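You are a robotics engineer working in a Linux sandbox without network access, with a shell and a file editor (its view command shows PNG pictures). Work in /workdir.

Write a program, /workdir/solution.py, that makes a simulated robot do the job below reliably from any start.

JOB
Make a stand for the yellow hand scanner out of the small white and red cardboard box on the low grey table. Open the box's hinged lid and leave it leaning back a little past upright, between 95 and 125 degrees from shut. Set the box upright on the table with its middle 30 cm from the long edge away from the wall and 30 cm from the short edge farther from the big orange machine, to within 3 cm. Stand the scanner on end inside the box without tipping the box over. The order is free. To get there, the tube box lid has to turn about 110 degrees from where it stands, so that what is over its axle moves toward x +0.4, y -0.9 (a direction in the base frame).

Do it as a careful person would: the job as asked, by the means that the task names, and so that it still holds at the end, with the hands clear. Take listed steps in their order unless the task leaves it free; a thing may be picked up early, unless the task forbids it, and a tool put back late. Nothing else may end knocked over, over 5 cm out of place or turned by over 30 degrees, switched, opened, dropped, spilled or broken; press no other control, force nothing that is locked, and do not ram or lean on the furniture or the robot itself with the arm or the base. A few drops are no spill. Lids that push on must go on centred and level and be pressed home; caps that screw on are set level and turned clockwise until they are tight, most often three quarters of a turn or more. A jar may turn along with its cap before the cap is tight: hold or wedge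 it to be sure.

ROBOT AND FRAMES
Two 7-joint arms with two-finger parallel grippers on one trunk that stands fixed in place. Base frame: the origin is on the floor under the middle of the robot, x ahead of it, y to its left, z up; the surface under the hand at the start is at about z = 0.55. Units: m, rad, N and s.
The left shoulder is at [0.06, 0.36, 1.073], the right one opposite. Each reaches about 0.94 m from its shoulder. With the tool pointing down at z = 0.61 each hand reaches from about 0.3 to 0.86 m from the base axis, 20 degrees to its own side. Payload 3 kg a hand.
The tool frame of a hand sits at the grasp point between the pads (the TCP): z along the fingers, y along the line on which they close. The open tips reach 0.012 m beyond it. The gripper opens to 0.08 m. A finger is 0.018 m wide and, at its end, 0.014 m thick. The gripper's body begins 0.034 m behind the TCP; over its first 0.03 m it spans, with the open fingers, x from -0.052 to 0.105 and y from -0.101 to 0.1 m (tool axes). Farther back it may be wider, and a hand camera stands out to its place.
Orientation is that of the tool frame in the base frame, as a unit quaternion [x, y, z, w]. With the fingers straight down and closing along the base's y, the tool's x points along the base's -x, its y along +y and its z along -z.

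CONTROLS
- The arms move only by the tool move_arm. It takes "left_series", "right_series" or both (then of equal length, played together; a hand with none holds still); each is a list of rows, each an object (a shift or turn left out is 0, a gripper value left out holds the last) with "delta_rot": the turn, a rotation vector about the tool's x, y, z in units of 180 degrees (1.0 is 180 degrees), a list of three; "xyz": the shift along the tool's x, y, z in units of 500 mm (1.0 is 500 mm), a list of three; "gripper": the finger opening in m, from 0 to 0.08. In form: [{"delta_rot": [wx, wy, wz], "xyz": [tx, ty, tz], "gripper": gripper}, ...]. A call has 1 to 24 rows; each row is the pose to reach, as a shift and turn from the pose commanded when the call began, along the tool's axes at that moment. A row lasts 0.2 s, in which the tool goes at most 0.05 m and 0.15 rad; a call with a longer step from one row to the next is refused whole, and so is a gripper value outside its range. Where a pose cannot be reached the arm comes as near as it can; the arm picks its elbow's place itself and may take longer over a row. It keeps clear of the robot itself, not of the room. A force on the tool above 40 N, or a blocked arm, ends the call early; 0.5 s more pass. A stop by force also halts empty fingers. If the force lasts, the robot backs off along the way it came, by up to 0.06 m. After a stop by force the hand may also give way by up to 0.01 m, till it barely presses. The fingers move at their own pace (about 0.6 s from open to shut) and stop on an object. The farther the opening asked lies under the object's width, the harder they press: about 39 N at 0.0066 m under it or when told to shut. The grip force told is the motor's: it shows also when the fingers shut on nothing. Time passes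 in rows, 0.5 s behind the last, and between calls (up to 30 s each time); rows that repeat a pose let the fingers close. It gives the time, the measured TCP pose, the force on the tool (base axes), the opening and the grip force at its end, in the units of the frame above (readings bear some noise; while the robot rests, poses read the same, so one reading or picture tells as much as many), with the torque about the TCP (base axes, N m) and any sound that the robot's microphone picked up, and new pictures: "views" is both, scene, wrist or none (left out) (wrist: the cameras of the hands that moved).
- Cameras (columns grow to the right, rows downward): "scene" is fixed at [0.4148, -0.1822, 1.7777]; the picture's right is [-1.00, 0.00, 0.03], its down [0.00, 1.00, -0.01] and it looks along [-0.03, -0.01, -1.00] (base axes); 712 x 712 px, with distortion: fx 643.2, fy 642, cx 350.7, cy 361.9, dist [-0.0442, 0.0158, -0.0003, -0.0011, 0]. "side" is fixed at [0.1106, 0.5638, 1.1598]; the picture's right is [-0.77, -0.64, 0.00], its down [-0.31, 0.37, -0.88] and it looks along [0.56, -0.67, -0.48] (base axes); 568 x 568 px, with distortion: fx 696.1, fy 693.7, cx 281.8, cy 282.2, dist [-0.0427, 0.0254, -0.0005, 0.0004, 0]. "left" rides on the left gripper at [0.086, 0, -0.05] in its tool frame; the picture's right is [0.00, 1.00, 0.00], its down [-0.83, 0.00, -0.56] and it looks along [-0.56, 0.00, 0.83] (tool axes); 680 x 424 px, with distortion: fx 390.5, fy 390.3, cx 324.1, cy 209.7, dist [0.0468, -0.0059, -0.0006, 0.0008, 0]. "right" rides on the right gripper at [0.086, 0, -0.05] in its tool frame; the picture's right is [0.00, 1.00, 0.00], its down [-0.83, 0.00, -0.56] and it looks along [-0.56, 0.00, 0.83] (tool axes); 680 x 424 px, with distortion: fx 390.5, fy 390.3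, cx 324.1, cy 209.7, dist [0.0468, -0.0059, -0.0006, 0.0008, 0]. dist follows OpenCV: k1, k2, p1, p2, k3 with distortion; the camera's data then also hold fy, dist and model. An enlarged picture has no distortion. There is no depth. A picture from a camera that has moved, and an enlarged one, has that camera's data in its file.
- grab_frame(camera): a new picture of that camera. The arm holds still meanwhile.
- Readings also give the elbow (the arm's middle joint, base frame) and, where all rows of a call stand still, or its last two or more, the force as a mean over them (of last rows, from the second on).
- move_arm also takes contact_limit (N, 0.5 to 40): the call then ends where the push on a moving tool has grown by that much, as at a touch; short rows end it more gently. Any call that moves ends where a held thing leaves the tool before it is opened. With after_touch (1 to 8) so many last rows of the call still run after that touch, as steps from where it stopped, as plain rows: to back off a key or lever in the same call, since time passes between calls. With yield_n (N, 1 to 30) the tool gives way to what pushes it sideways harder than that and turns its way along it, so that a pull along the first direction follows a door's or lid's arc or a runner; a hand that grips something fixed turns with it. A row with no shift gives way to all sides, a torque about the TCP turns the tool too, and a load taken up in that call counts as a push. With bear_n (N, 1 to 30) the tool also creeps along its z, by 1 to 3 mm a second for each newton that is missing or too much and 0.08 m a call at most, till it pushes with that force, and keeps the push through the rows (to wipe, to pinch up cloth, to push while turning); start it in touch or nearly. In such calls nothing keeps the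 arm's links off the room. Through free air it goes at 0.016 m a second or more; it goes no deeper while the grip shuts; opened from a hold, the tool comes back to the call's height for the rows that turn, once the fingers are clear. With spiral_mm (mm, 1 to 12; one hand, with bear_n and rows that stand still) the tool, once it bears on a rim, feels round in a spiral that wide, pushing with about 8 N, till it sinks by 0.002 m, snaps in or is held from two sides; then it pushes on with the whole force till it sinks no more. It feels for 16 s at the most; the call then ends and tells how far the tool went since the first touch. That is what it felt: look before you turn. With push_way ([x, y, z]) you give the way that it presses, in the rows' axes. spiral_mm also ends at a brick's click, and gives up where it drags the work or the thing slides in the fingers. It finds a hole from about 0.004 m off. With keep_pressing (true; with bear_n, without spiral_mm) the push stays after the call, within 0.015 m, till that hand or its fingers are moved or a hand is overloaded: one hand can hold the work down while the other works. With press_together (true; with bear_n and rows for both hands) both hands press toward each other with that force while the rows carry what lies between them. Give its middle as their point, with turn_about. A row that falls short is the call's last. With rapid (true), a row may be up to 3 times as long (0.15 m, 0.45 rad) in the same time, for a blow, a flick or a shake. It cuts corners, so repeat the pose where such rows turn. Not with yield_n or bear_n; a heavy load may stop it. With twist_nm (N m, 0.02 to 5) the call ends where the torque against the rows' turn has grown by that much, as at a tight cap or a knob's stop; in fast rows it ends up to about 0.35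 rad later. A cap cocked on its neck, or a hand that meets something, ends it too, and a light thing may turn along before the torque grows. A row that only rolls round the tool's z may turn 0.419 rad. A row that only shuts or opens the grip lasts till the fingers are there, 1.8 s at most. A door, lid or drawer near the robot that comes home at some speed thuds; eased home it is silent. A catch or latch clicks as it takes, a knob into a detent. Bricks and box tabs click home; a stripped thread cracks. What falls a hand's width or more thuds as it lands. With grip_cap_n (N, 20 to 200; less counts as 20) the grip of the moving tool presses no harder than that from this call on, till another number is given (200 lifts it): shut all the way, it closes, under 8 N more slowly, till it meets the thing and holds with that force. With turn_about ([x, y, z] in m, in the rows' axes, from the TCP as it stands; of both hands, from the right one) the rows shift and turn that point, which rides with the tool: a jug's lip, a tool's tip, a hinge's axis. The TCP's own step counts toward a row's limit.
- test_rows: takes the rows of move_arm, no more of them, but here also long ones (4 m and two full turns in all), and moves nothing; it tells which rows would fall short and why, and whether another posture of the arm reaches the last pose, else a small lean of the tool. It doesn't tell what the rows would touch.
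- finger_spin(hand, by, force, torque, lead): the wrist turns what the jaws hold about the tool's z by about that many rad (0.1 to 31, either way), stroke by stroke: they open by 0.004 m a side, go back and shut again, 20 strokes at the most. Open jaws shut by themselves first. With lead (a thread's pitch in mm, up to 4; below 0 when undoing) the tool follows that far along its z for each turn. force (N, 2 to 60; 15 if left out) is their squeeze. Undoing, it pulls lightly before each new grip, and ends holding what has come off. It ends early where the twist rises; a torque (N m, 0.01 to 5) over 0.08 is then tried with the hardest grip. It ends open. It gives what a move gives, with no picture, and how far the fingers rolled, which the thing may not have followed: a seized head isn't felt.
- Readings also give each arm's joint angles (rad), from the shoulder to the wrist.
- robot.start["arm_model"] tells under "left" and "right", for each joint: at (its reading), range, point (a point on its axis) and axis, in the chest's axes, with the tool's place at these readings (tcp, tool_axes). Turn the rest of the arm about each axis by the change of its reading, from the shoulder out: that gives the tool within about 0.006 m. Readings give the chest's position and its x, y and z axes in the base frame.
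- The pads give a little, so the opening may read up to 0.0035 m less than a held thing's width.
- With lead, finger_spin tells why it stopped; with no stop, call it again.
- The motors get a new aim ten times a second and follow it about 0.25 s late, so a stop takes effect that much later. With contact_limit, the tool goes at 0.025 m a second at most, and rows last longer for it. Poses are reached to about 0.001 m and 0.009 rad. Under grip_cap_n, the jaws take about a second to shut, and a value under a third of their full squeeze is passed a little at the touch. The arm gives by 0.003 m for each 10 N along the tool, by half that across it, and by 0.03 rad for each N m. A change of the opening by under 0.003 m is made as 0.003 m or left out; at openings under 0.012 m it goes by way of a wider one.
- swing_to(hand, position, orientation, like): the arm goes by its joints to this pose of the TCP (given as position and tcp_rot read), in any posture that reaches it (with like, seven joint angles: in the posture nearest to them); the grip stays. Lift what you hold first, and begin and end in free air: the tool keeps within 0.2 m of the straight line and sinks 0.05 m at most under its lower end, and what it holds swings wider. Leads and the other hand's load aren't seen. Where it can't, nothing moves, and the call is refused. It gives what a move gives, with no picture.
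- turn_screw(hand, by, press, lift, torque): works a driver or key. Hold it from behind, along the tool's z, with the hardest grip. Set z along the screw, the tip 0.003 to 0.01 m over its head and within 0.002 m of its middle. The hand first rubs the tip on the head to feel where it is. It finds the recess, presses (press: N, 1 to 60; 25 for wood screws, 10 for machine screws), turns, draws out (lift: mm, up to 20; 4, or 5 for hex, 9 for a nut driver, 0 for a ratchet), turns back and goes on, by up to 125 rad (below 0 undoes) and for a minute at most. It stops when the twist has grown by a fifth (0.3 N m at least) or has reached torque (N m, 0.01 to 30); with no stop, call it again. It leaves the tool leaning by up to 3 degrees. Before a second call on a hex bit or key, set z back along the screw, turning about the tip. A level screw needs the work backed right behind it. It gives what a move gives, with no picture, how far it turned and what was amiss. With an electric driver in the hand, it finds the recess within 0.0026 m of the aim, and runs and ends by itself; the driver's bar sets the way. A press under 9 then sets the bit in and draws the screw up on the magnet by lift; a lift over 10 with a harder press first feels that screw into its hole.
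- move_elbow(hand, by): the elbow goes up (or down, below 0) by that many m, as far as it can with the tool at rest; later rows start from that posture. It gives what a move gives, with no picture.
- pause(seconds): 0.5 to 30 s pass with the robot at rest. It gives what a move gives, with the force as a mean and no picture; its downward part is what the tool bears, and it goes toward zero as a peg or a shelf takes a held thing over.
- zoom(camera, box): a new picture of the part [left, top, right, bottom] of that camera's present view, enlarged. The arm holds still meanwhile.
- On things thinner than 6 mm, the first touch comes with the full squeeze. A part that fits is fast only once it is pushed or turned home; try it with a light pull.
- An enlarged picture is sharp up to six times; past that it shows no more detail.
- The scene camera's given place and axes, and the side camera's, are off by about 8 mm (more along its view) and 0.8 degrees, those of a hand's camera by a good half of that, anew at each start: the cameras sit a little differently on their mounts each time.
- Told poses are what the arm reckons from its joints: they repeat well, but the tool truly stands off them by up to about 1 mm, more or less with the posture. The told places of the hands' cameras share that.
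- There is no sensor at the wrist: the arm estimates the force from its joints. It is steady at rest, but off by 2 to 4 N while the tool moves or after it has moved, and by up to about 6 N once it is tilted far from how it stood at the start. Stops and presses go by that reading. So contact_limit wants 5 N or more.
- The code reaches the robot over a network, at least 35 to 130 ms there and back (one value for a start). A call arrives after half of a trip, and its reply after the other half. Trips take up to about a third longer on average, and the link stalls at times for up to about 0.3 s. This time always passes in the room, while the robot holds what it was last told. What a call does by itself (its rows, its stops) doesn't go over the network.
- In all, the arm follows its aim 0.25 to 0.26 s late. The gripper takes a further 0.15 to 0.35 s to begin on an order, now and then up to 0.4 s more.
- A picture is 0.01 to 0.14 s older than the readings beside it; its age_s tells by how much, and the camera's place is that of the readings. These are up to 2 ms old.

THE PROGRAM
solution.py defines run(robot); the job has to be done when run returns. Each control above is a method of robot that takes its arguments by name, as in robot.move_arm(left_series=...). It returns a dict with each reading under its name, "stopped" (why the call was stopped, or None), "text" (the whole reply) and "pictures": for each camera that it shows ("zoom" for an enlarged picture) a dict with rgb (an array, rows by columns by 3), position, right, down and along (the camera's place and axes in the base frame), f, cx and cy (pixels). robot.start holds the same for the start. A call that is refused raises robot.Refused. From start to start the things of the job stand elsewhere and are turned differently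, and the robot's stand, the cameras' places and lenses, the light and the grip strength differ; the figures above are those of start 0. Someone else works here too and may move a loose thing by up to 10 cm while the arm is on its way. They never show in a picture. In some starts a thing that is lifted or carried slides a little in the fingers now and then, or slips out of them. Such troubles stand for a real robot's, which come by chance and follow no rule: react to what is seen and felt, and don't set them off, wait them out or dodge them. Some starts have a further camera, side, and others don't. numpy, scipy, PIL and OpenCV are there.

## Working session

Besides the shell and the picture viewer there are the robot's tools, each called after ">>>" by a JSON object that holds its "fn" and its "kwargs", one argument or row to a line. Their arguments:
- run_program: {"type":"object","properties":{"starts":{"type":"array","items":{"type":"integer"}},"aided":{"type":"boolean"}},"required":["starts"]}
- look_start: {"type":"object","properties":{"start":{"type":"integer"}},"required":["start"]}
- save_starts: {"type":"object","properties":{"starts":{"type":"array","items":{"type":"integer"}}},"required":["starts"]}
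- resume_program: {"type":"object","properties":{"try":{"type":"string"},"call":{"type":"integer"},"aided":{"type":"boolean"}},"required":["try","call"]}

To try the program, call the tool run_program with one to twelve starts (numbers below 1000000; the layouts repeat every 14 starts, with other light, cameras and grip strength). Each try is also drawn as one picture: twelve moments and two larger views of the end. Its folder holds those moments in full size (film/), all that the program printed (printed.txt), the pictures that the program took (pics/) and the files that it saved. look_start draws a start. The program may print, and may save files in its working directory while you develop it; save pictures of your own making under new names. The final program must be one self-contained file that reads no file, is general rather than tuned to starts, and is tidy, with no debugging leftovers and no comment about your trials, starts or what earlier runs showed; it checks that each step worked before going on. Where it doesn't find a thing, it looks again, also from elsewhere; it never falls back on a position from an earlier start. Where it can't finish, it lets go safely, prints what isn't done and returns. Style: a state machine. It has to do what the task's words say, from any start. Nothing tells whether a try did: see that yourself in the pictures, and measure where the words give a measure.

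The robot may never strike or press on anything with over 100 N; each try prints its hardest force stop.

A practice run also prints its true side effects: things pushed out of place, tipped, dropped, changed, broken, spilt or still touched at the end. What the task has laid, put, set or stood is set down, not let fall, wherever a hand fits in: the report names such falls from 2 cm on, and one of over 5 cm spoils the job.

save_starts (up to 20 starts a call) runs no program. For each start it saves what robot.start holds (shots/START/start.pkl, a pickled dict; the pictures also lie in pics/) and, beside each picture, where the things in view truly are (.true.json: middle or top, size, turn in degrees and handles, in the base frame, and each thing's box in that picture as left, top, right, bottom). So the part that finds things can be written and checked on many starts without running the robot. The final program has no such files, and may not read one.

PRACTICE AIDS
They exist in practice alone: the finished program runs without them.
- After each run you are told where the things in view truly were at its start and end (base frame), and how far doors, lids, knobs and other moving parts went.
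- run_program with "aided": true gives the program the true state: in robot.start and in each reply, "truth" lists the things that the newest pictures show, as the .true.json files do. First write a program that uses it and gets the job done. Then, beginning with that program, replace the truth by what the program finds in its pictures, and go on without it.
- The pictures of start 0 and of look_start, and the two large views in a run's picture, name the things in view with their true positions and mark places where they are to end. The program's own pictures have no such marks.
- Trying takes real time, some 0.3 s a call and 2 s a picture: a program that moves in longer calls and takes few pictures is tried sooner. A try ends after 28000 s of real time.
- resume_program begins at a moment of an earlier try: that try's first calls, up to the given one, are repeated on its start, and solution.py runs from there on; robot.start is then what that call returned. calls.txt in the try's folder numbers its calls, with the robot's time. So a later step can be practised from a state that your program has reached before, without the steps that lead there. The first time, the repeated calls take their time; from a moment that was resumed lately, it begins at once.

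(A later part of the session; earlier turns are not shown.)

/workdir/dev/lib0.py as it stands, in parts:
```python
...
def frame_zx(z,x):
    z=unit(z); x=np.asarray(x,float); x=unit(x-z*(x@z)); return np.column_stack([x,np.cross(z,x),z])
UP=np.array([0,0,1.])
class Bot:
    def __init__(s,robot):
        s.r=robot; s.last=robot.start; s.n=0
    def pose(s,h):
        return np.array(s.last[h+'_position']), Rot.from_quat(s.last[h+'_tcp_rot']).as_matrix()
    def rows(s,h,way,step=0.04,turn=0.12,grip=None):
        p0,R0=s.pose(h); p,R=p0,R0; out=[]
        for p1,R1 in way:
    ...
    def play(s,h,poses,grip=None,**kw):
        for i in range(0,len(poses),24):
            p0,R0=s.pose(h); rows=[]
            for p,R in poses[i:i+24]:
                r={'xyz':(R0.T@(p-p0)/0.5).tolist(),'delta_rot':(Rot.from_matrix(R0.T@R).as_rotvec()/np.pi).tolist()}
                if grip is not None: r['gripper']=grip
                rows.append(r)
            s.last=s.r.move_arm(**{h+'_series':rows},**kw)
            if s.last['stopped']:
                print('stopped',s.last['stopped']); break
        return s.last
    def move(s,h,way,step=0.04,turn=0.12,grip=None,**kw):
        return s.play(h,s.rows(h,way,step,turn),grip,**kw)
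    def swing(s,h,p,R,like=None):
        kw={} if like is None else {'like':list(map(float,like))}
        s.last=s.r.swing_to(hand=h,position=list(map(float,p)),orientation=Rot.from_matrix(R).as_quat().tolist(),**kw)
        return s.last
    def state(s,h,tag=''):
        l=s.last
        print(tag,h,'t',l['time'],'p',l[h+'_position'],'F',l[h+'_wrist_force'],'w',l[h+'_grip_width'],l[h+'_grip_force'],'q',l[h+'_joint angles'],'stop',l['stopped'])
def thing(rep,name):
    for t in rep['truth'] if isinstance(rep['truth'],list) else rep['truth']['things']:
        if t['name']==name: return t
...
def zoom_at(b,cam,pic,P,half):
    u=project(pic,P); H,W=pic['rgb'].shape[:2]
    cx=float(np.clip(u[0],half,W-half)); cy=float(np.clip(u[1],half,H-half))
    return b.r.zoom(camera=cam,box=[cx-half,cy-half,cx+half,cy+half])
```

>>> {"fn": "run_program", "kwargs": {
  "starts": [10],
  "aided": true
}}

```text
start 10: the program crashed; ended at 6 s after 10 calls; force stops 0; side effects: none; picture: runs/002_start10/film.png
truly, at the start (base frame, m): tube box lid middle [0.678, -0.038, 0.646], turned to -0.0 degrees (shut 0.0, open 150.0); tube box middle [0.678, -0.039, 0.597], turned -176.0 degrees; low table top [0.6, -0.28, 0.55], turned 180.0 degrees; hand scanner middle [0.446, 0.013, 0.568], turned -141.0 degrees; banded blank bundle middle [0.781, -0.54, 1.03], turned -88.0 degrees; banded blank bundle middle [0.789, -0.538, 0.966], turned -87.0 degrees; banded blank bundle middle [0.784, -0.533, 1.094], turned -87.0 degrees; scanner button middle [0.442, 0.01, 0.582], slid to -0.0 (shut 0.0, open 0.003); banded blank bundle middle [0.788, -0.563, 0.902], turned -94.0 degrees
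truly, at the end (base frame, m): tube box lid middle [0.678, -0.038, 0.646], turned to -0.0 degrees (shut 0.0, open 150.0); tube box middle [0.678, -0.039, 0.597], turned -176.0 degrees; low table top [0.6, -0.28, 0.55], turned 180.0 degrees; hand scanner middle [0.446, 0.013, 0.568], turned -141.0 degrees; scanner button middle [0.442, 0.01, 0.582], slid to -0.0 (shut 0.0, open 0.003); banded blank bundle middle [0.42, -0.505, 0.587], turned -102.0 degrees; banded blank bundle middle [0.789, -0.538, 0.966], turned -87.0 degrees; banded blank bundle middle [0.788, -0.563, 0.902], turned -94.0 degrees; banded blank bundle middle [0.788, -0.558, 0.838], turned -92.0 degrees; banded blank bundle middle [0.781, -0.54, 1.03], turned -88.0 degrees; banded blank bundle middle [0.78, -0.567, 0.774], turned -90.0 degrees; banded blank bundle middle [0.784, -0.533, 1.094], turned -87.0 degrees; banded blank bundle middle [0.79, -0.558, 0.71], turned -90.0 degrees
truly, parts that move: tube box lid turns from 0 (shut) to 150 (open) degrees: -0 at the start, -0 to -0 on the way, -0 at the end; scanner button slides from 0 (shut) to 3 (open) mm: -0 at the start, -0 to -0 on the way, -0 at the end
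.06, 0.036], 'yaw': -141.0, 'tilt': 0, 'foot_top_z': [0.55, 0.586]}, {'name': 'banded blank bundle', 'centre': [0.781, -0.54, 1.03], 'size': [0.235, 0.13, 0.064], 'yaw': -88.0, 'tilt': 0, 'foot_top_z': [0.998, 1.062]}, {'name': 'banded blank bundle', 'centre': [0.789, -0.538, 0.966], 'size': [0.235, 0.13, 0.064], 'yaw': -87.0, 'tilt': 0, 'foot_top_z': [0.934, 0.998]}, {'name': 'banded blank bundle', 'centre': [0.784, -0.533, 1.094], 'size': [0.235, 0.13, 0.064], 'yaw': -87.0, 'tilt': 0, 'foot_top_z': [1.062, 1.126]}, {'name': 'scanner button', 'centre': [0.442, 0.01, 0.582], 'handles': [[0.442, 0.01, 0.585]], 'moves': 'slides', 'axis': [0.0, 0.0, -1.0], 'now': -0.0, 'shut_open': [0.0, 0.003]}, {'name': 'banded blank bundle', 'centre': [0.788, -0.563, 0.902], 'size': [0.235, 0.13, 0.064], 'yaw': -94.0, 'tilt': 0, 'foot_top_z': [0.87, 0.934]}]
4.69 times; it has an f, cx and cy of its own
{'position': array([0.2952, 0.6565, 1.0345]), 'right': array([-0.9197, -0.3925,  0.    ]), 'down': array([-0.1377,  0.3226, -0.9364]), 'along': array([ 0.3676, -0.8613, -0.3508]), 'f': 2540.0, 'cx': 509.8, 'cy': -94.7, 'age_s': 0.11, 'rgb': (568, 568, 3)}
 left t 6.1 p [0.6715, 0.0566, 0.6768] F [0.0, -0.1, 1.2] w 0.0799 0.0 q [0.274, 1.066, 0.206, 1.504, -0.328, 0.604, -0.85] stop None
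time: 6.1
left_position: [0.6715, 0.0566, 0.6768]
left_tcp_rot: [0.681, 0.732, 0.002, 0.001]
left_wrist_force: [0.0, -0.1, 1.2]
left_ft_torque: [-0.13, 0.13, 0.05]
left_grip_width: 0.0799
left_grip_force: 0.0
left_joint angles: [0.274, 1.066, 0.206, 1.504, -0.328, 0.604, -0.85]
left_elbow: [0.3591, 0.258, 1.1549]
right_position: [0.4197, -0.4498, 0.9]
right_tcp_rot: [0.001, 1.0, 0.0, 0.0]
right_wrist_force: [-0.4, -0.8, -0.5]
right_ft_torque: [0.05, -0.19, 0.11]
right_grip_width: 0.0799
right_grip_force: 0.0
right_joint angles: [-0.051, -0.197, -0.211, 2.813, -0.082, 0.522, -0.183]
right_elbow: [0.076, -0.378, 1.399]
left joints allow a turn about the tool's z of: [3.142, -3.491]
chest position: [-0.0003, 0.0001, 1.0729]
chest axes: [[1.0, 0.0, 0.0002], [0.0, 1.0, 0.0], [-0.0002, 0.0, 1.0]]
Traceback (most recent call last):
  File "solution.py", line 82, in run
    zoom_at(b,'side',r['pictures']['side'],p+UP*0.03,100)
                     ~~~~~~~~~~~~~^^^^^^^^
KeyError: 'side'
```

```bash
cd /workdir; ls -R runs/002_start10; cat runs/002_start10/calls.txt; cat > dev/mont.py <<'EOF'
import sys,cv2,numpy as np
out=sys.argv[1]; cols=int(sys.argv[2]); size=int(sys.argv[3]); files=sys.argv[4:]
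ims=[]
for f in files:
    im=cv2.imread(f); s=size/max(im.shape[:2]); im=cv2.resize(im,None,fx=s,fy=s,interpolation=cv2.INTER_AREA if s<1 else cv2.INTER_CUBIC)
    cv2.putText(im,f.split('/')[-1][:-4],(5,18),0,0.55,(0,0,255),2); ims.append(im)
H=max(i.shape[0] for i in ims); W=max(i.shape[1] for i in ims)
rows=-(-len(ims)//cols); M=np.zeros((rows*H,cols*W,3),np.uint8)
for k,im in enumerate(ims):
    y,x=k//cols*H,k%cols*W; M[y:y+im.shape[0],x:x+im.shape[1]]=im
cv2.imwrite(out,M)
EOF
python3 dev/mont.py view/m.png 3 600 $(ls runs/002_start10/pics/*.png | grep -v 000_)
```

```text
runs/002_start10:
calls.txt
film
film.png
pics
printed.txt
solution.py

runs/002_start10/film:
00_0s.png
01_0s.png
02_0s.png
03_6s.png
04_6s.png
05_6s.png
06_6s.png
07_6s.png
08_6s.png
09_6s.png
10_6s.png
11_6s.png

runs/002_start10/pics:
000_left.json
000_left.png
000_right.json
000_right.png
000_scene.json
000_scene.png
000_side.json
000_side.png
001_zoom.json
001_zoom.png
002_zoom.json
002_zoom.png
003_zoom.json
003_zoom.png
004_zoom.json
004_zoom.png
005_zoom.json
005_zoom.png
006_zoom.json
006_zoom.png
008_left.json
008_left.png
008_scene.json
008_scene.png
009_zoom.json
009_zoom.png
010_zoom.json
010_zoom.png
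1 0.1 s zoom
2 0.2 s zoom
3 0.2 s zoom
4 0.3 s zoom
5 0.4 s zoom
6 0.5 s zoom
7 2.5 s move_arm
8 6.1 s move_arm
9 6.2 s zoom
10 6.3 s zoom
```

View /workdir/view/m.png

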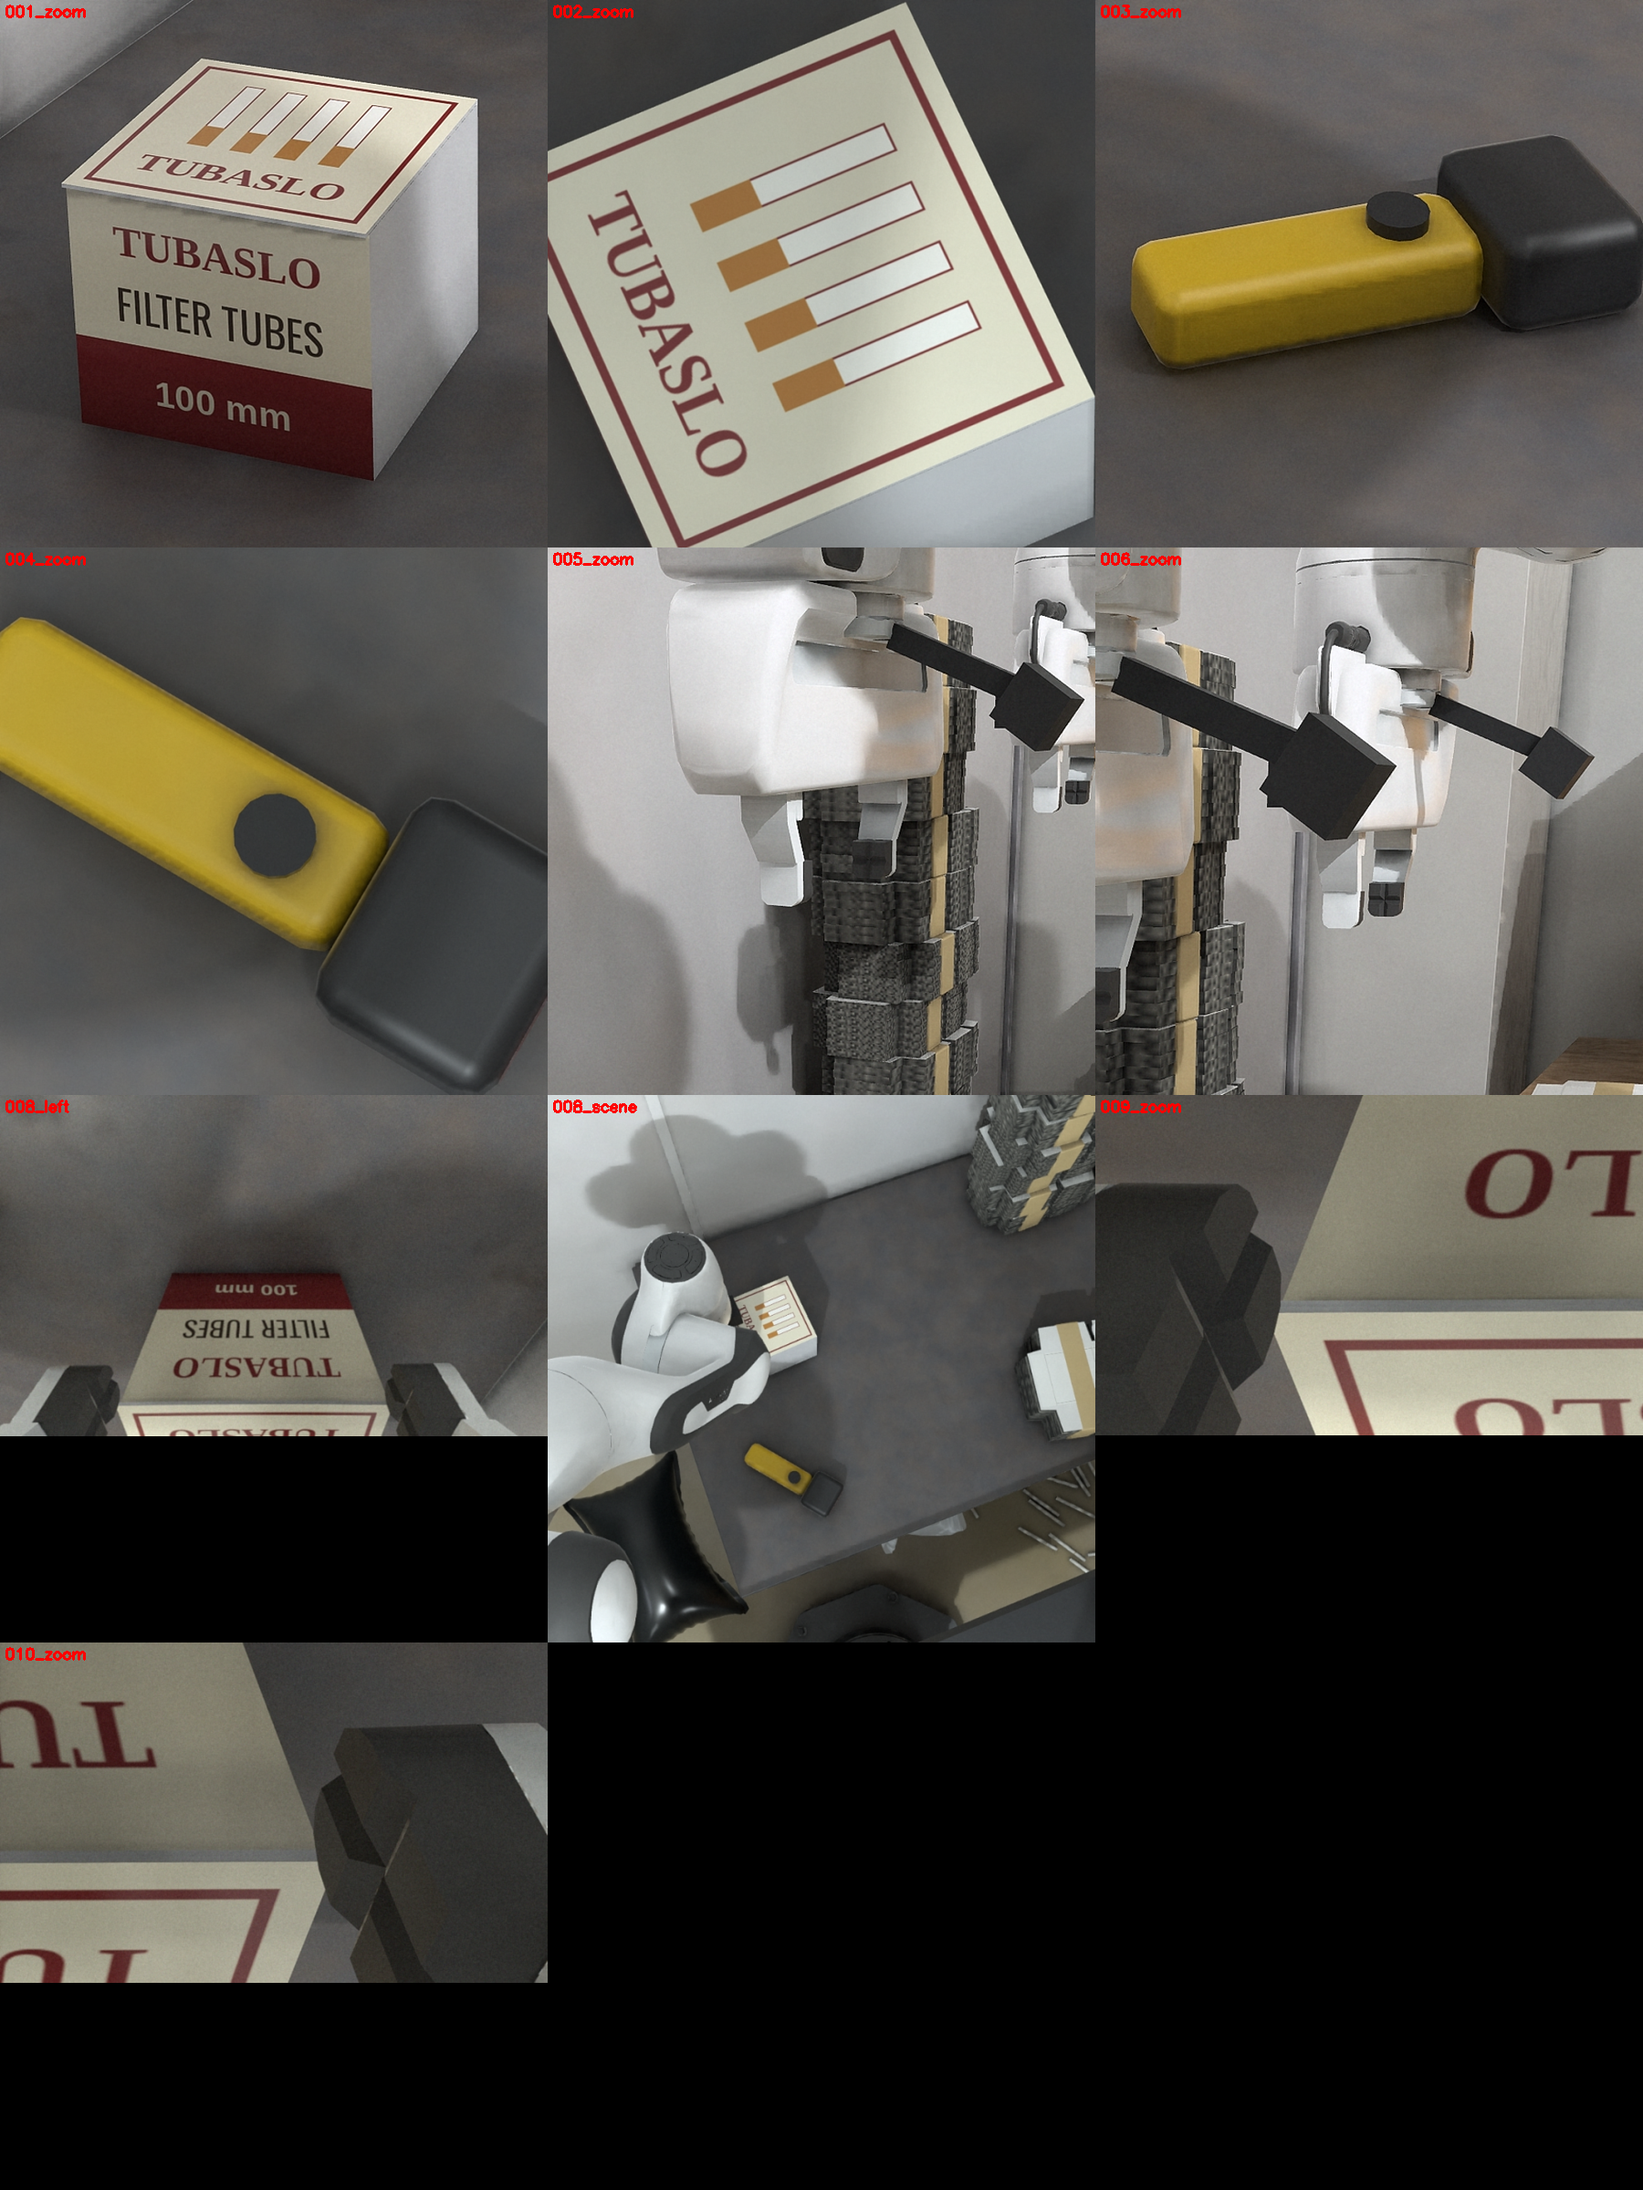

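```bash
cd /workdir; cat > dev/exp2.py <<'EOF'

def show(b,tag,cam='side'):
    r=b.r.grab_frame(camera=cam)
    print(tag,[(t['name'],t['centre'],t.get('yaw'),t.get('tilt'),t.get('now')) for t in r['truth'] if 'box' in t['name']])
    return r
def run(robot):
    b=Bot(robot)
    box=thing(robot.start,'tube box'); lid=thing(robot.start,'tube box lid')
    c=np.array(box['centre']); yaw=np.radians(box['yaw'])
    f=np.array([np.sin(yaw),-np.cos(yaw),0]); a=np.cross(UP,f)
    c[2]=0.645
    piv=c-f*0.054
    b.move('right',[([0.42,-0.45,0.9],None)])
    t=np.radians(45)
    R=frame_zx(-UP*np.cos(t)-f*np.sin(t),UP)
    tip=R@np.array([0.008,0,0.010])
    def at(d,z): return (piv+f*d+UP*z-tip,R)
    h='left'
    b.move(h,[at(0.14,0.1),at(0.13,-0.015)],grip=0.05); b.state(h)
    r=show(b,'pre'); zoom_at(b,'side',r['pictures']['side'],c,100)
    for d in (0.112,0.108,0.104):
        r=b.move(h,[at(d,-0.015)],step=0.004,views='wrist'); b.state(h); show(b,f'd {d}')
    for z in (-0.005,0.0,0.005,0.012):
        r=b.move(h,[at(0.1045,z)],step=0.003); b.state(h); r=show(b,f'z {z}'); zoom_at(b,'side',r['pictures']['side'],c,100)
    th0=7
    for th in (20,40,60,80,100,110):
        way=[at(0.098*np.cos(x)-0.004*(1-x/2),0.098*np.sin(x)) for x in np.radians(np.linspace(th0,th,6)[1:])]
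        r=b.move(h,way,step=0.006); b.state(h); r=show(b,f'th {th}'); th0=th
    zoom_at(b,'side',r['pictures']['side'],c+UP*0.03,120)
    p,_=b.pose(h)
    b.move(h,[(p+f*0.08+UP*0.05,R)],views='both'); show(b,'off')
    robot.pause(seconds=20); r=show(b,'later'); zoom_at(b,'side',r['pictures']['side'],c+UP*0.03,120)
EOF
cat dev/lib0.py dev/exp2.py > solution.py
```

```text
(no output)
```

>>> {"fn": "run_program", "kwargs": {
  "starts": [10],
  "aided": true
}}

```text
start 10: the program crashed; ended at 31 s after 37 calls; force stops 0; side effects: none; picture: runs/003_start10/film.png
truly, at the start (base frame, m): tube box lid middle [0.678, -0.038, 0.646], turned to -0.0 degrees (shut 0.0, open 150.0); tube box middle [0.678, -0.039, 0.597], turned -176.0 degrees; low table top [0.6, -0.28, 0.55], turned 180.0 degrees; hand scanner middle [0.446, 0.013, 0.568], turned -141.0 degrees; banded blank bundle middle [0.781, -0.54, 1.03], turned -88.0 degrees; banded blank bundle middle [0.789, -0.538, 0.966], turned -87.0 degrees; banded blank bundle middle [0.784, -0.533, 1.094], turned -87.0 degrees; scanner button middle [0.442, 0.01, 0.582], slid to -0.0 (shut 0.0, open 0.003); banded blank bundle middle [0.788, -0.563, 0.902], turned -94.0 degrees
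truly, at the end (base frame, m): tube box lid middle [0.684, -0.122, 0.699], turned to 101.8 degrees (shut 0.0, open 150.0); tube box middle [0.679, -0.055, 0.597], turned -176.0 degrees; low table top [0.6, -0.28, 0.55], turned 180.0 degrees; hand scanner middle [0.446, 0.013, 0.568], turned -141.0 degrees; tubebox top [0.679, -0.055, 0.553], turned -176.0 degrees; scanner button middle [0.442, 0.01, 0.582], slid to -0.0 (shut 0.0, open 0.003); banded blank bundle middle [0.42, -0.505, 0.587], turned -102.0 degrees; banded blank bundle middle [0.789, -0.538, 0.966], turned -87.0 degrees; banded blank bundle middle [0.788, -0.563, 0.902], turned -94.0 degrees; banded blank bundle middle [0.788, -0.558, 0.838], turned -92.0 degrees; banded blank bundle middle [0.781, -0.54, 1.03], turned -88.0 degrees; banded blank bundle middle [0.78, -0.567, 0.774], turned -90.0 degrees; banded blank bundle middle [0.784, -0.533, 1.094], turned -87.0 degrees; banded blank bundle middle [0.79, -0.558, 0.71], turned -90.0 degrees
truly, parts that move: tube box lid turns from 0 (shut) to 150 (open) degrees: -0 at the start, -0 to 101.8 on the way, 101.8 at the end; scanner button slides from 0 (shut) to 3 (open) mm: -0 at the start, -0 to -0 on the way, -0 at the end
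, -0.045, 0.649], None, None, 2.7), ('tube box', [0.679, -0.046, 0.597], -176.0, 0, None)]
 left t 15.3 p [0.6736, 0.0246, 0.6582] F [0.3, -1.1, -0.3] w 0.05 0.0 q [0.176, 1.162, 0.3, 1.478, 1.131, 0.51, 0.892] stop None
z 0.012 [('tube box lid', [0.679, -0.045, 0.651], None, None, 5.6), ('tube box', [0.679, -0.046, 0.597], -176.0, 0, None)]
 left t 17.4 p [0.6743, 0.0075, 0.6801] F [0.7, 0.8, 0.4] w 0.05 0.2 q [0.195, 1.122, 0.311, 1.497, 1.133, 0.496, 0.918] stop None
th 20 [('tube box lid', [0.679, -0.057, 0.664], None, None, 18.9), ('tube box', [0.679, -0.055, 0.597], -176.0, 0, None)]
 left t 20.1 p [0.6765, -0.0077, 0.7086] F [0.3, -0.3, 1.0] w 0.05 0.0 q [0.223, 1.066, 0.298, 1.515, 1.112, 0.506, 0.991] stop None
th 40 [('tube box lid', [0.68, -0.065, 0.678], None, None, 35.7), ('tube box', [0.679, -0.055, 0.597], -176.0, 0, None)]
 left t 22.8 p [0.6773, -0.033, 0.7315] F [0.9, 1.8, 0.2] w 0.05 0.1 q [0.26, 1.038, 0.302, 1.506, 1.101, 0.496, 1.044] stop None
th 60 [('tube box lid', [0.68, -0.078, 0.69], None, None, 53.9), ('tube box', [0.679, -0.055, 0.597], -176.0, 0, None)]
 left t 25.4 p [0.6794, -0.0644, 0.7426] F [-0.2, 0.2, 0.8] w 0.05 0.0 q [0.321, 1.052, 0.284, 1.445, 1.066, 0.499, 1.136] stop None
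th 80 [('tube box lid', [0.682, -0.094, 0.698], None, None, 72.7), ('tube box', [0.679, -0.055, 0.597], -176.0, 0, None)]
 left t 28.1 p [0.682, -0.0981, 0.7429] F [0.8, -0.5, 0.0] w 0.05 0.1 q [0.38, 1.105, 0.272, 1.351, 1.038, 0.49, 1.204] stop None
th 100 [('tube box lid', [0.683, -0.113, 0.7], None, None, 92.3), ('tube box', [0.679, -0.055, 0.597], -176.0, 0, None)]
 left t 29.7 p [0.6832, -0.113, 0.7389] F [0.4, 0.2, 0.9] w 0.05 0.1 q [0.414, 1.141, 0.258, 1.29, 1.016, 0.501, 1.255] stop None
th 110 [('tube box lid', [0.684, -0.122, 0.699], None, None, 101.8), ('tube box', [0.679, -0.055, 0.597], -176.0, 0, None)]
Traceback (most recent call last):
  File "solution.py", line 88, in run
    b.move(h,[(p+f*0.08+UP*0.05,R)],views='both'); show(b,'off')
                                                   ~~~~^^^^^^^^^
  File "solution.py", line 61, in show
    print(tag,[(t['name'],t['centre'],t.get('yaw'),t.get('tilt'),t.get('now')) for t in r['truth'] if 'box' in t['name']])
                          ~^^^^^^^^^^
KeyError: 'centre'
```

```bash
cd /workdir; cat runs/003_start10/printed.txt | head -14; python3 dev/mont.py view/m.png 4 480 $(ls runs/003_start10/pics/*_zoom.png) $(ls runs/003_start10/pics/*_left.png | tail -2) $(ls runs/003_start10/pics/*_s*.png | tail -2)
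```

```text
 left t 6.2 p [0.6724, 0.0494, 0.6327] F [0.2, 0.0, 1.2] w 0.05 0.0 q [0.138, 1.21, 0.298, 1.463, 1.141, 0.522, 0.824] stop None
pre [('tube box lid', [0.678, -0.038, 0.646], None, None, -0.0), ('tube box', [0.678, -0.039, 0.597], -176.0, 0, None)]
 left t 8.0 p [0.6726, 0.0317, 0.6302] F [0.4, -0.8, 0.4] w 0.05 0.1 q [0.168, 1.23, 0.304, 1.431, 1.143, 0.503, 0.85] stop None
d 0.112 [('tube box lid', [0.678, -0.038, 0.646], None, None, -0.0), ('tube box', [0.678, -0.039, 0.597], -176.0, 0, None)]
 left t 9.1 p [0.6727, 0.0281, 0.6311] F [1.9, 0.0, 1.1] w 0.05 0.1 q [0.178, 1.232, 0.297, 1.422, 1.131, 0.511, 0.869] stop None
d 0.108 [('tube box lid', [0.678, -0.04, 0.646], None, None, -0.0), ('tube box', [0.678, -0.041, 0.597], -176.0, 0, None)]
 left t 10.2 p [0.6742, 0.0234, 0.6317] F [0.5, 0.3, 1.6] w 0.05 0.1 q [0.182, 1.239, 0.302, 1.41, 1.134, 0.504, 0.866] stop None
d 0.104 [('tube box lid', [0.678, -0.044, 0.646], None, None, -0.0), ('tube box', [0.678, -0.046, 0.597], -176.0, 0, None)]
 left t 11.7 p [0.6741, 0.0237, 0.6414] F [1.1, -0.8, 1.1] w 0.05 0.0 q [0.183, 1.21, 0.298, 1.435, 1.129, 0.51, 0.883] stop None
z -0.005 [('tube box lid', [0.678, -0.044, 0.646], None, None, -0.0), ('tube box', [0.679, -0.046, 0.597], -176.0, 0, None)]
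 left t 12.8 p [0.673, 0.024, 0.6464] F [0.3, -0.5, 0.7] w 0.05 0.0 q [0.18, 1.194, 0.302, 1.452, 1.133, 0.508, 0.881] stop None
z 0.0 [('tube box lid', [0.678, -0.044, 0.647], None, None, 0.5), ('tube box', [0.679, -0.046, 0.597], -176.0, 0, None)]
 left t 13.9 p [0.6737, 0.0242, 0.6519] F [-0.5, -0.2, 0.7] w 0.05 0.0 q [0.173, 1.182, 0.311, 1.468, 1.147, 0.494, 0.869] stop None
z 0.005 [('tube box lid', [0.679, -0.045, 0.649], None, None, 2.7), ('tube box', [0.679, -0.046, 0.597], -176.0, 0, None)]
```

View /workdir/view/m.png

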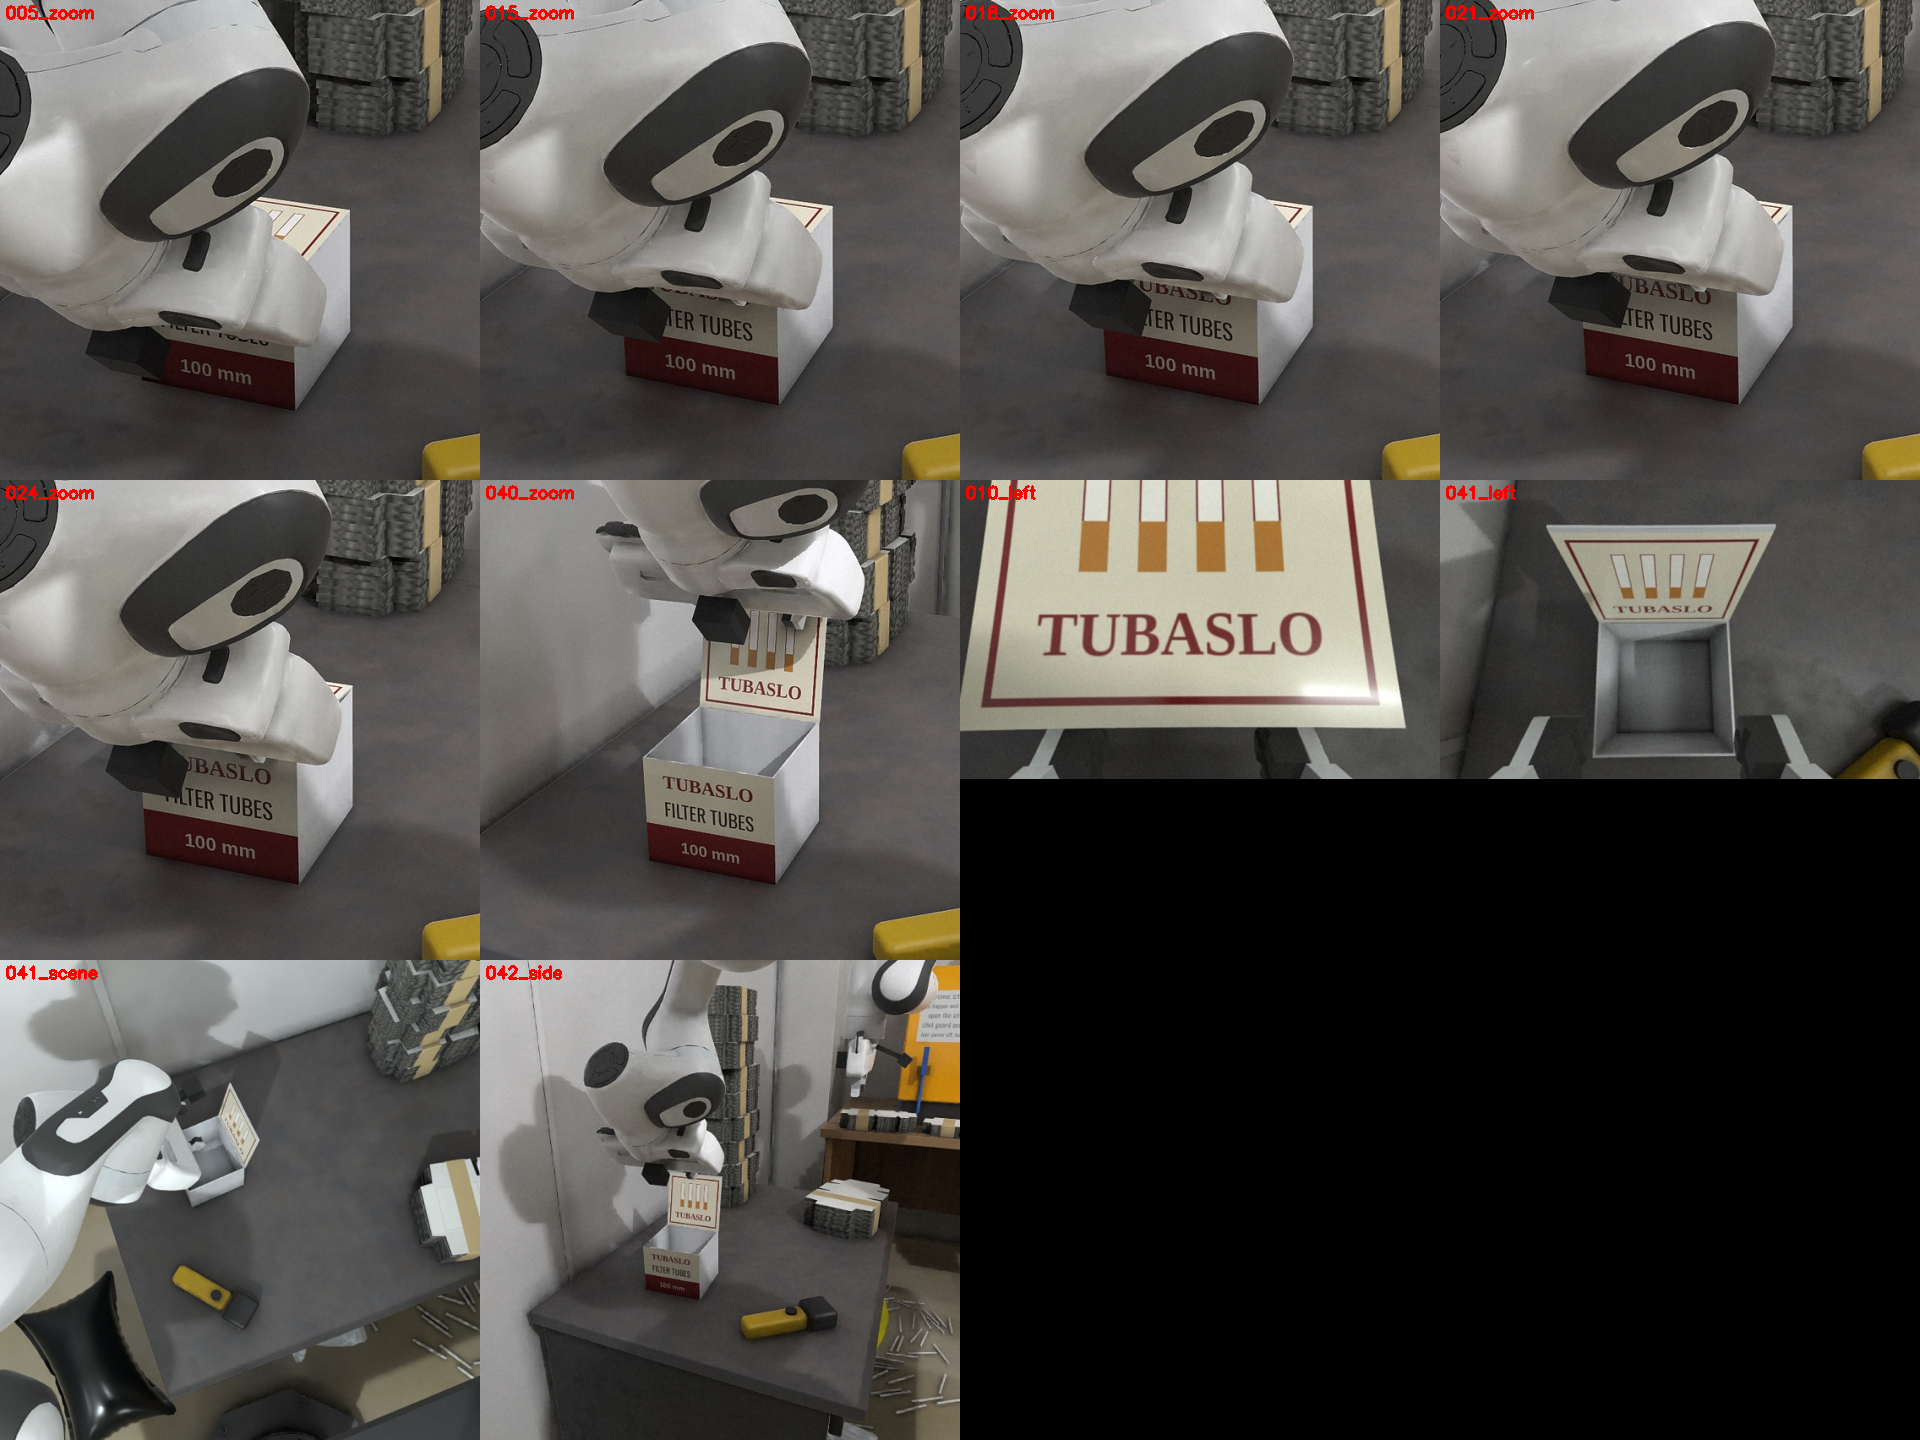

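```bash
cd /workdir; python3 - <<'EOF'
import re
s=open('dev/lib0.py').read()
s=s.replace("""s.r=robot; s.last=robot.start; s.n=0
    def pose(s,h):
        return np.array""","""s.r=robot; s.last=robot.start; s.n=0
        s.cmd={h:s.meas(h) for h in ('left','right')}
    def pose(s,h): return s.cmd[h]
    def meas(s,h):
        return np.array""")
s=s.replace("""                print('stopped',s.last['stopped']); break
""","""                print('stopped',s.last['stopped']); s.cmd[h]=s.meas(h); break
            s.cmd[h]=(p,R)
""")
s=s.replace("""**kw)
        return s.last
    def state""","""**kw)
        s.cmd[h]=(np.array(p,float),R)
        return s.last
    def state""")
s=s.replace("""'p',l[h+'_position'],""","""'p',l[h+'_position'],'err',np.round((s.meas(h)[0]-s.cmd[h][0])*1000,1),""")
s+='''
def show(b,tag,cam='side',key='box'):
    r=b.r.grab_frame(camera=cam)
    print(tag,[(t['name'],t['centre'],t.get('yaw'),t.get('tilt'),t.get('now')) for t in r['truth'] if key in t['name'] and 'centre' in t])
    return r
def boxpose(rep):
    box=thing(rep,'tube box'); c=np.array(box['centre']); yaw=np.radians(box['yaw'])
    f=np.array([np.sin(yaw),-np.cos(yaw),0]); c[2]=0.645
    return c,f,np.cross(UP,f)
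'''
open('dev/lib0.py','w').write(s)
EOF
cat > dev/exp3.py <<'EOF'

def run(robot):
    b=Bot(robot)
    h='left'
    b.move('right',[([0.42,-0.45,0.9],None)])
    r=robot.start
    for tilt in (30,20,10):
        c,f,a=boxpose(r); piv=c-f*0.054
        t=np.radians(tilt)
        R=frame_zx(-UP*np.cos(t)-f*np.sin(t),-f)
        tip=R@np.array([0.009,0,0.009])
        def at(d,z): return (piv+f*d+UP*z-tip,R)
        b.move(h,[at(0.13,0.08),at(0.125,-0.012)],grip=0.05); b.state(h)
        b.move(h,[at(0.106,-0.012)],step=0.005); r=show(b,f'tilt {tilt} pushed')
        b.move(h,[at(0.106,0.0)],step=0.004); r=show(b,f'tilt {tilt} up')
        b.move(h,[at(0.104,0.012),at(0.098,0.03),at(0.09,0.045)],step=0.005); r=show(b,f'tilt {tilt} up2')
        b.move(h,[at(0.15,0.04)],step=0.02); r=show(b,f'tilt {tilt} off')
        robot.pause(seconds=10); r=show(b,f'tilt {tilt} later')
        c,f,a=boxpose(r); piv=c-f*0.054
        b.move(h,[at(0.15,0.09),at(0.07,0.09),at(0.09,0.05),at(0.09,0.005)],step=0.02); b.move(h,[at(0.09,0.08)]); r=show(b,f'tilt {tilt} shut')
    # press and drag
    c,f,a=boxpose(r)
    R=frame_zx(-UP,-f)
    b.move(h,[(c+UP*0.05,R),(c+UP*0.018,R)],grip=0.08); b.state(h)
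    r=b.move(h,[(c+UP*0.006,R)],step=0.002,contact_limit=5); b.state(h); print(r['text'])
    p,_=b.meas(h); b.cmd[h]=b.meas(h)
    r=b.move(h,[(p+[-0.06,0,0],R)],step=0.01,bear_n=4); b.state(h); show(b,'drag x'); b.cmd[h]=b.meas(h)
    p,_=b.meas(h)
    r=b.move(h,[(p+[0,-0.05,0],R)],step=0.01,bear_n=4); b.state(h); show(b,'drag y'); b.cmd[h]=b.meas(h)
    p,_=b.meas(h)
    r=b.move(h,[(p,Rot.from_rotvec(UP*-0.8).as_matrix()@R)],turn=0.08,bear_n=4); b.state(h); show(b,'turn'); b.cmd[h]=b.meas(h)
    p,R=b.meas(h)
    b.move(h,[(p+UP*0.1,R),([0.5,0.15,0.9],frame_zx(-UP,[-1,0,0]))]); show(b,'end')
    # portraits of the left hand by the right camera
    look=np.array([0,1.,0]); ang=np.arctan2(0.56,0.83)
    Rr=frame_zx(look*np.cos(ang)-UP*np.sin(ang),-UP)
    b.swing('right',[0.5,-0.2,0.97],Rr); b.state('right')
    for yaw in (0,90,180,-90):
        b.swing('left',[0.5,0.15,0.85],Rot.from_euler('z',yaw,degrees=True).as_matrix()@frame_zx(-UP,[-1,0,0])); b.state(h)
        r=robot.grab_frame(camera='right')
        pickle.dump((r['pictures']['right'],b.meas('left'),r['left_joint angles']),open(f'portrait{yaw}.pkl','wb'))
EOF
cat dev/lib0.py dev/exp3.py > solution.py
```

```text
(no output)
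```

>>> {"fn": "run_program", "kwargs": {
  "starts": [10],
  "aided": true
}}

```text
start 10: the program crashed; ended at 96 s after 56 calls; force stops 1, the hardest at 40 N; side effects: none; picture: runs/004_start10/film.png
truly, at the start (base frame, m): tube box lid middle [0.678, -0.038, 0.646], turned to -0.0 degrees (shut 0.0, open 150.0); tube box middle [0.678, -0.039, 0.597], turned -176.0 degrees; low table top [0.6, -0.28, 0.55], turned 180.0 degrees; hand scanner middle [0.446, 0.013, 0.568], turned -141.0 degrees; banded blank bundle middle [0.781, -0.54, 1.03], turned -88.0 degrees; banded blank bundle middle [0.789, -0.538, 0.966], turned -87.0 degrees; banded blank bundle middle [0.784, -0.533, 1.094], turned -87.0 degrees; scanner button middle [0.442, 0.01, 0.582], slid to -0.0 (shut 0.0, open 0.003); banded blank bundle middle [0.788, -0.563, 0.902], turned -94.0 degrees
truly, at the end (base frame, m): tube box lid middle [0.629, -0.128, 0.646], turned to -0.0 degrees (shut 0.0, open 150.0); tube box middle [0.629, -0.13, 0.597], turned 174.0 degrees; low table top [0.6, -0.28, 0.55], turned 180.0 degrees; hand scanner middle [0.446, 0.013, 0.568], turned -141.0 degrees; tubebox top [0.629, -0.13, 0.553], turned 174.0 degrees; scanner button middle [0.442, 0.01, 0.582], slid to -0.0 (shut 0.0, open 0.003); banded blank bundle middle [0.789, -0.538, 0.966], turned -87.0 degrees
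truly, parts that move: tube box lid turns from 0 (shut) to 150 (open) degrees: -0 at the start, -0 to 23.5 on the way, -0 at the end; scanner button slides from 0 (shut) to 3 (open) mm: -0 at the start, -0 to -0 on the way, -0 at the end
8, 0.925, 2.079]
left_elbow: [0.3039, 0.1449, 1.0389]
right_position: [0.4204, -0.45, 0.8999]
right_tcp_rot: [0.001, 1.0, 0.0, 0.0]
right_wrist_force: [-0.2, -0.1, 0.0]
right_ft_torque: [-0.07, -0.18, 0.12]
right_grip_width: 0.0799
right_grip_force: 0.1
right_joint angles: [-0.051, -0.195, -0.211, 2.812, -0.082, 0.522, -0.185]
right_elbow: [0.0771, -0.3781, 1.399]
left joints allow a turn about the tool's z of: [6.109, 0.0]
chest position: [-0.0001, 0.0001, 1.0729]
chest axes: [[1.0, 0.0, 0.0], [0.0, 1.0, 0.0], [0.0, 0.0, 1.0]]
stops so far: 1, the hardest at 40 N
stopped in row 5 (left hand): the force on the tool changed by as much as was asked; the commanded pose now lies on the row's line, as far along as the tool got
 left t 82.4 p [0.6237, -0.078, 0.6593] err [0.7 0.2 0. ] F [1.8, 0.8, 3.8] w 0.0799 0.1 q [0.956, 1.241, -0.387, 1.269, 0.557, 0.74, 2.026] stop None
drag x [('tube box lid', [0.627, -0.077, 0.646], None, None, -0.0), ('tube box', [0.627, -0.079, 0.597], -177.0, 0, None)]
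 left t 84.1 p [0.6239, -0.1267, 0.6592] err [ 0.2  1.3 -0.1] F [-0.7, 2.6, 4.8] w 0.0799 0.0 q [1.031, 1.393, -0.531, 1.018, 0.689, 0.892, 2.093] stop None
drag y [('tube box lid', [0.627, -0.125, 0.646], None, None, -0.0), ('tube box', [0.627, -0.127, 0.597], -176.0, 0, None)]
 left t 87.0 p [0.6238, -0.1272, 0.6592] err [-0.1 -0.5  0. ] F [0.4, 0.1, 4.1] w 0.0799 0.1 q [0.995, 1.37, -0.459, 1.026, 0.607, 0.866, 1.316] stop None
turn [('tube box lid', [0.629, -0.128, 0.646], None, None, -0.0), ('tube box', [0.629, -0.13, 0.597], 174.0, 0, None)]
end [('tube box lid', [0.629, -0.128, 0.646], None, None, -0.0), ('tube box', [0.629, -0.13, 0.597], 174.0, 0, None)]
 right t 93.8 p [0.5004, -0.1997, 0.9701] err [0.4 0.3 0.1] F [2.8, 1.7, -1.4] w 0.0799 0.0 q [0.264, -0.014, -0.201, 2.494, 1.222, 1.077, -2.374] stop None
 left t 95.6 p [0.4994, 0.1501, 0.8501] err [-0.6  0.1  0.1] F [0.0, 0.2, 1.2] w 0.0799 0.0 q [0.988, 0.265, -0.51, 2.436, 0.278, 0.487, 0.246] stop None
Traceback (most recent call last):
  File "solution.py", line 111, in run
    pickle.dump((r['pictures']['right'],b.meas('left'),r['left_joint angles']),open(f'portrait{yaw}.pkl','wb'))
                                                       ~^^^^^^^^^^^^^^^^^^^^^
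KeyError: 'left_joint angles'
```

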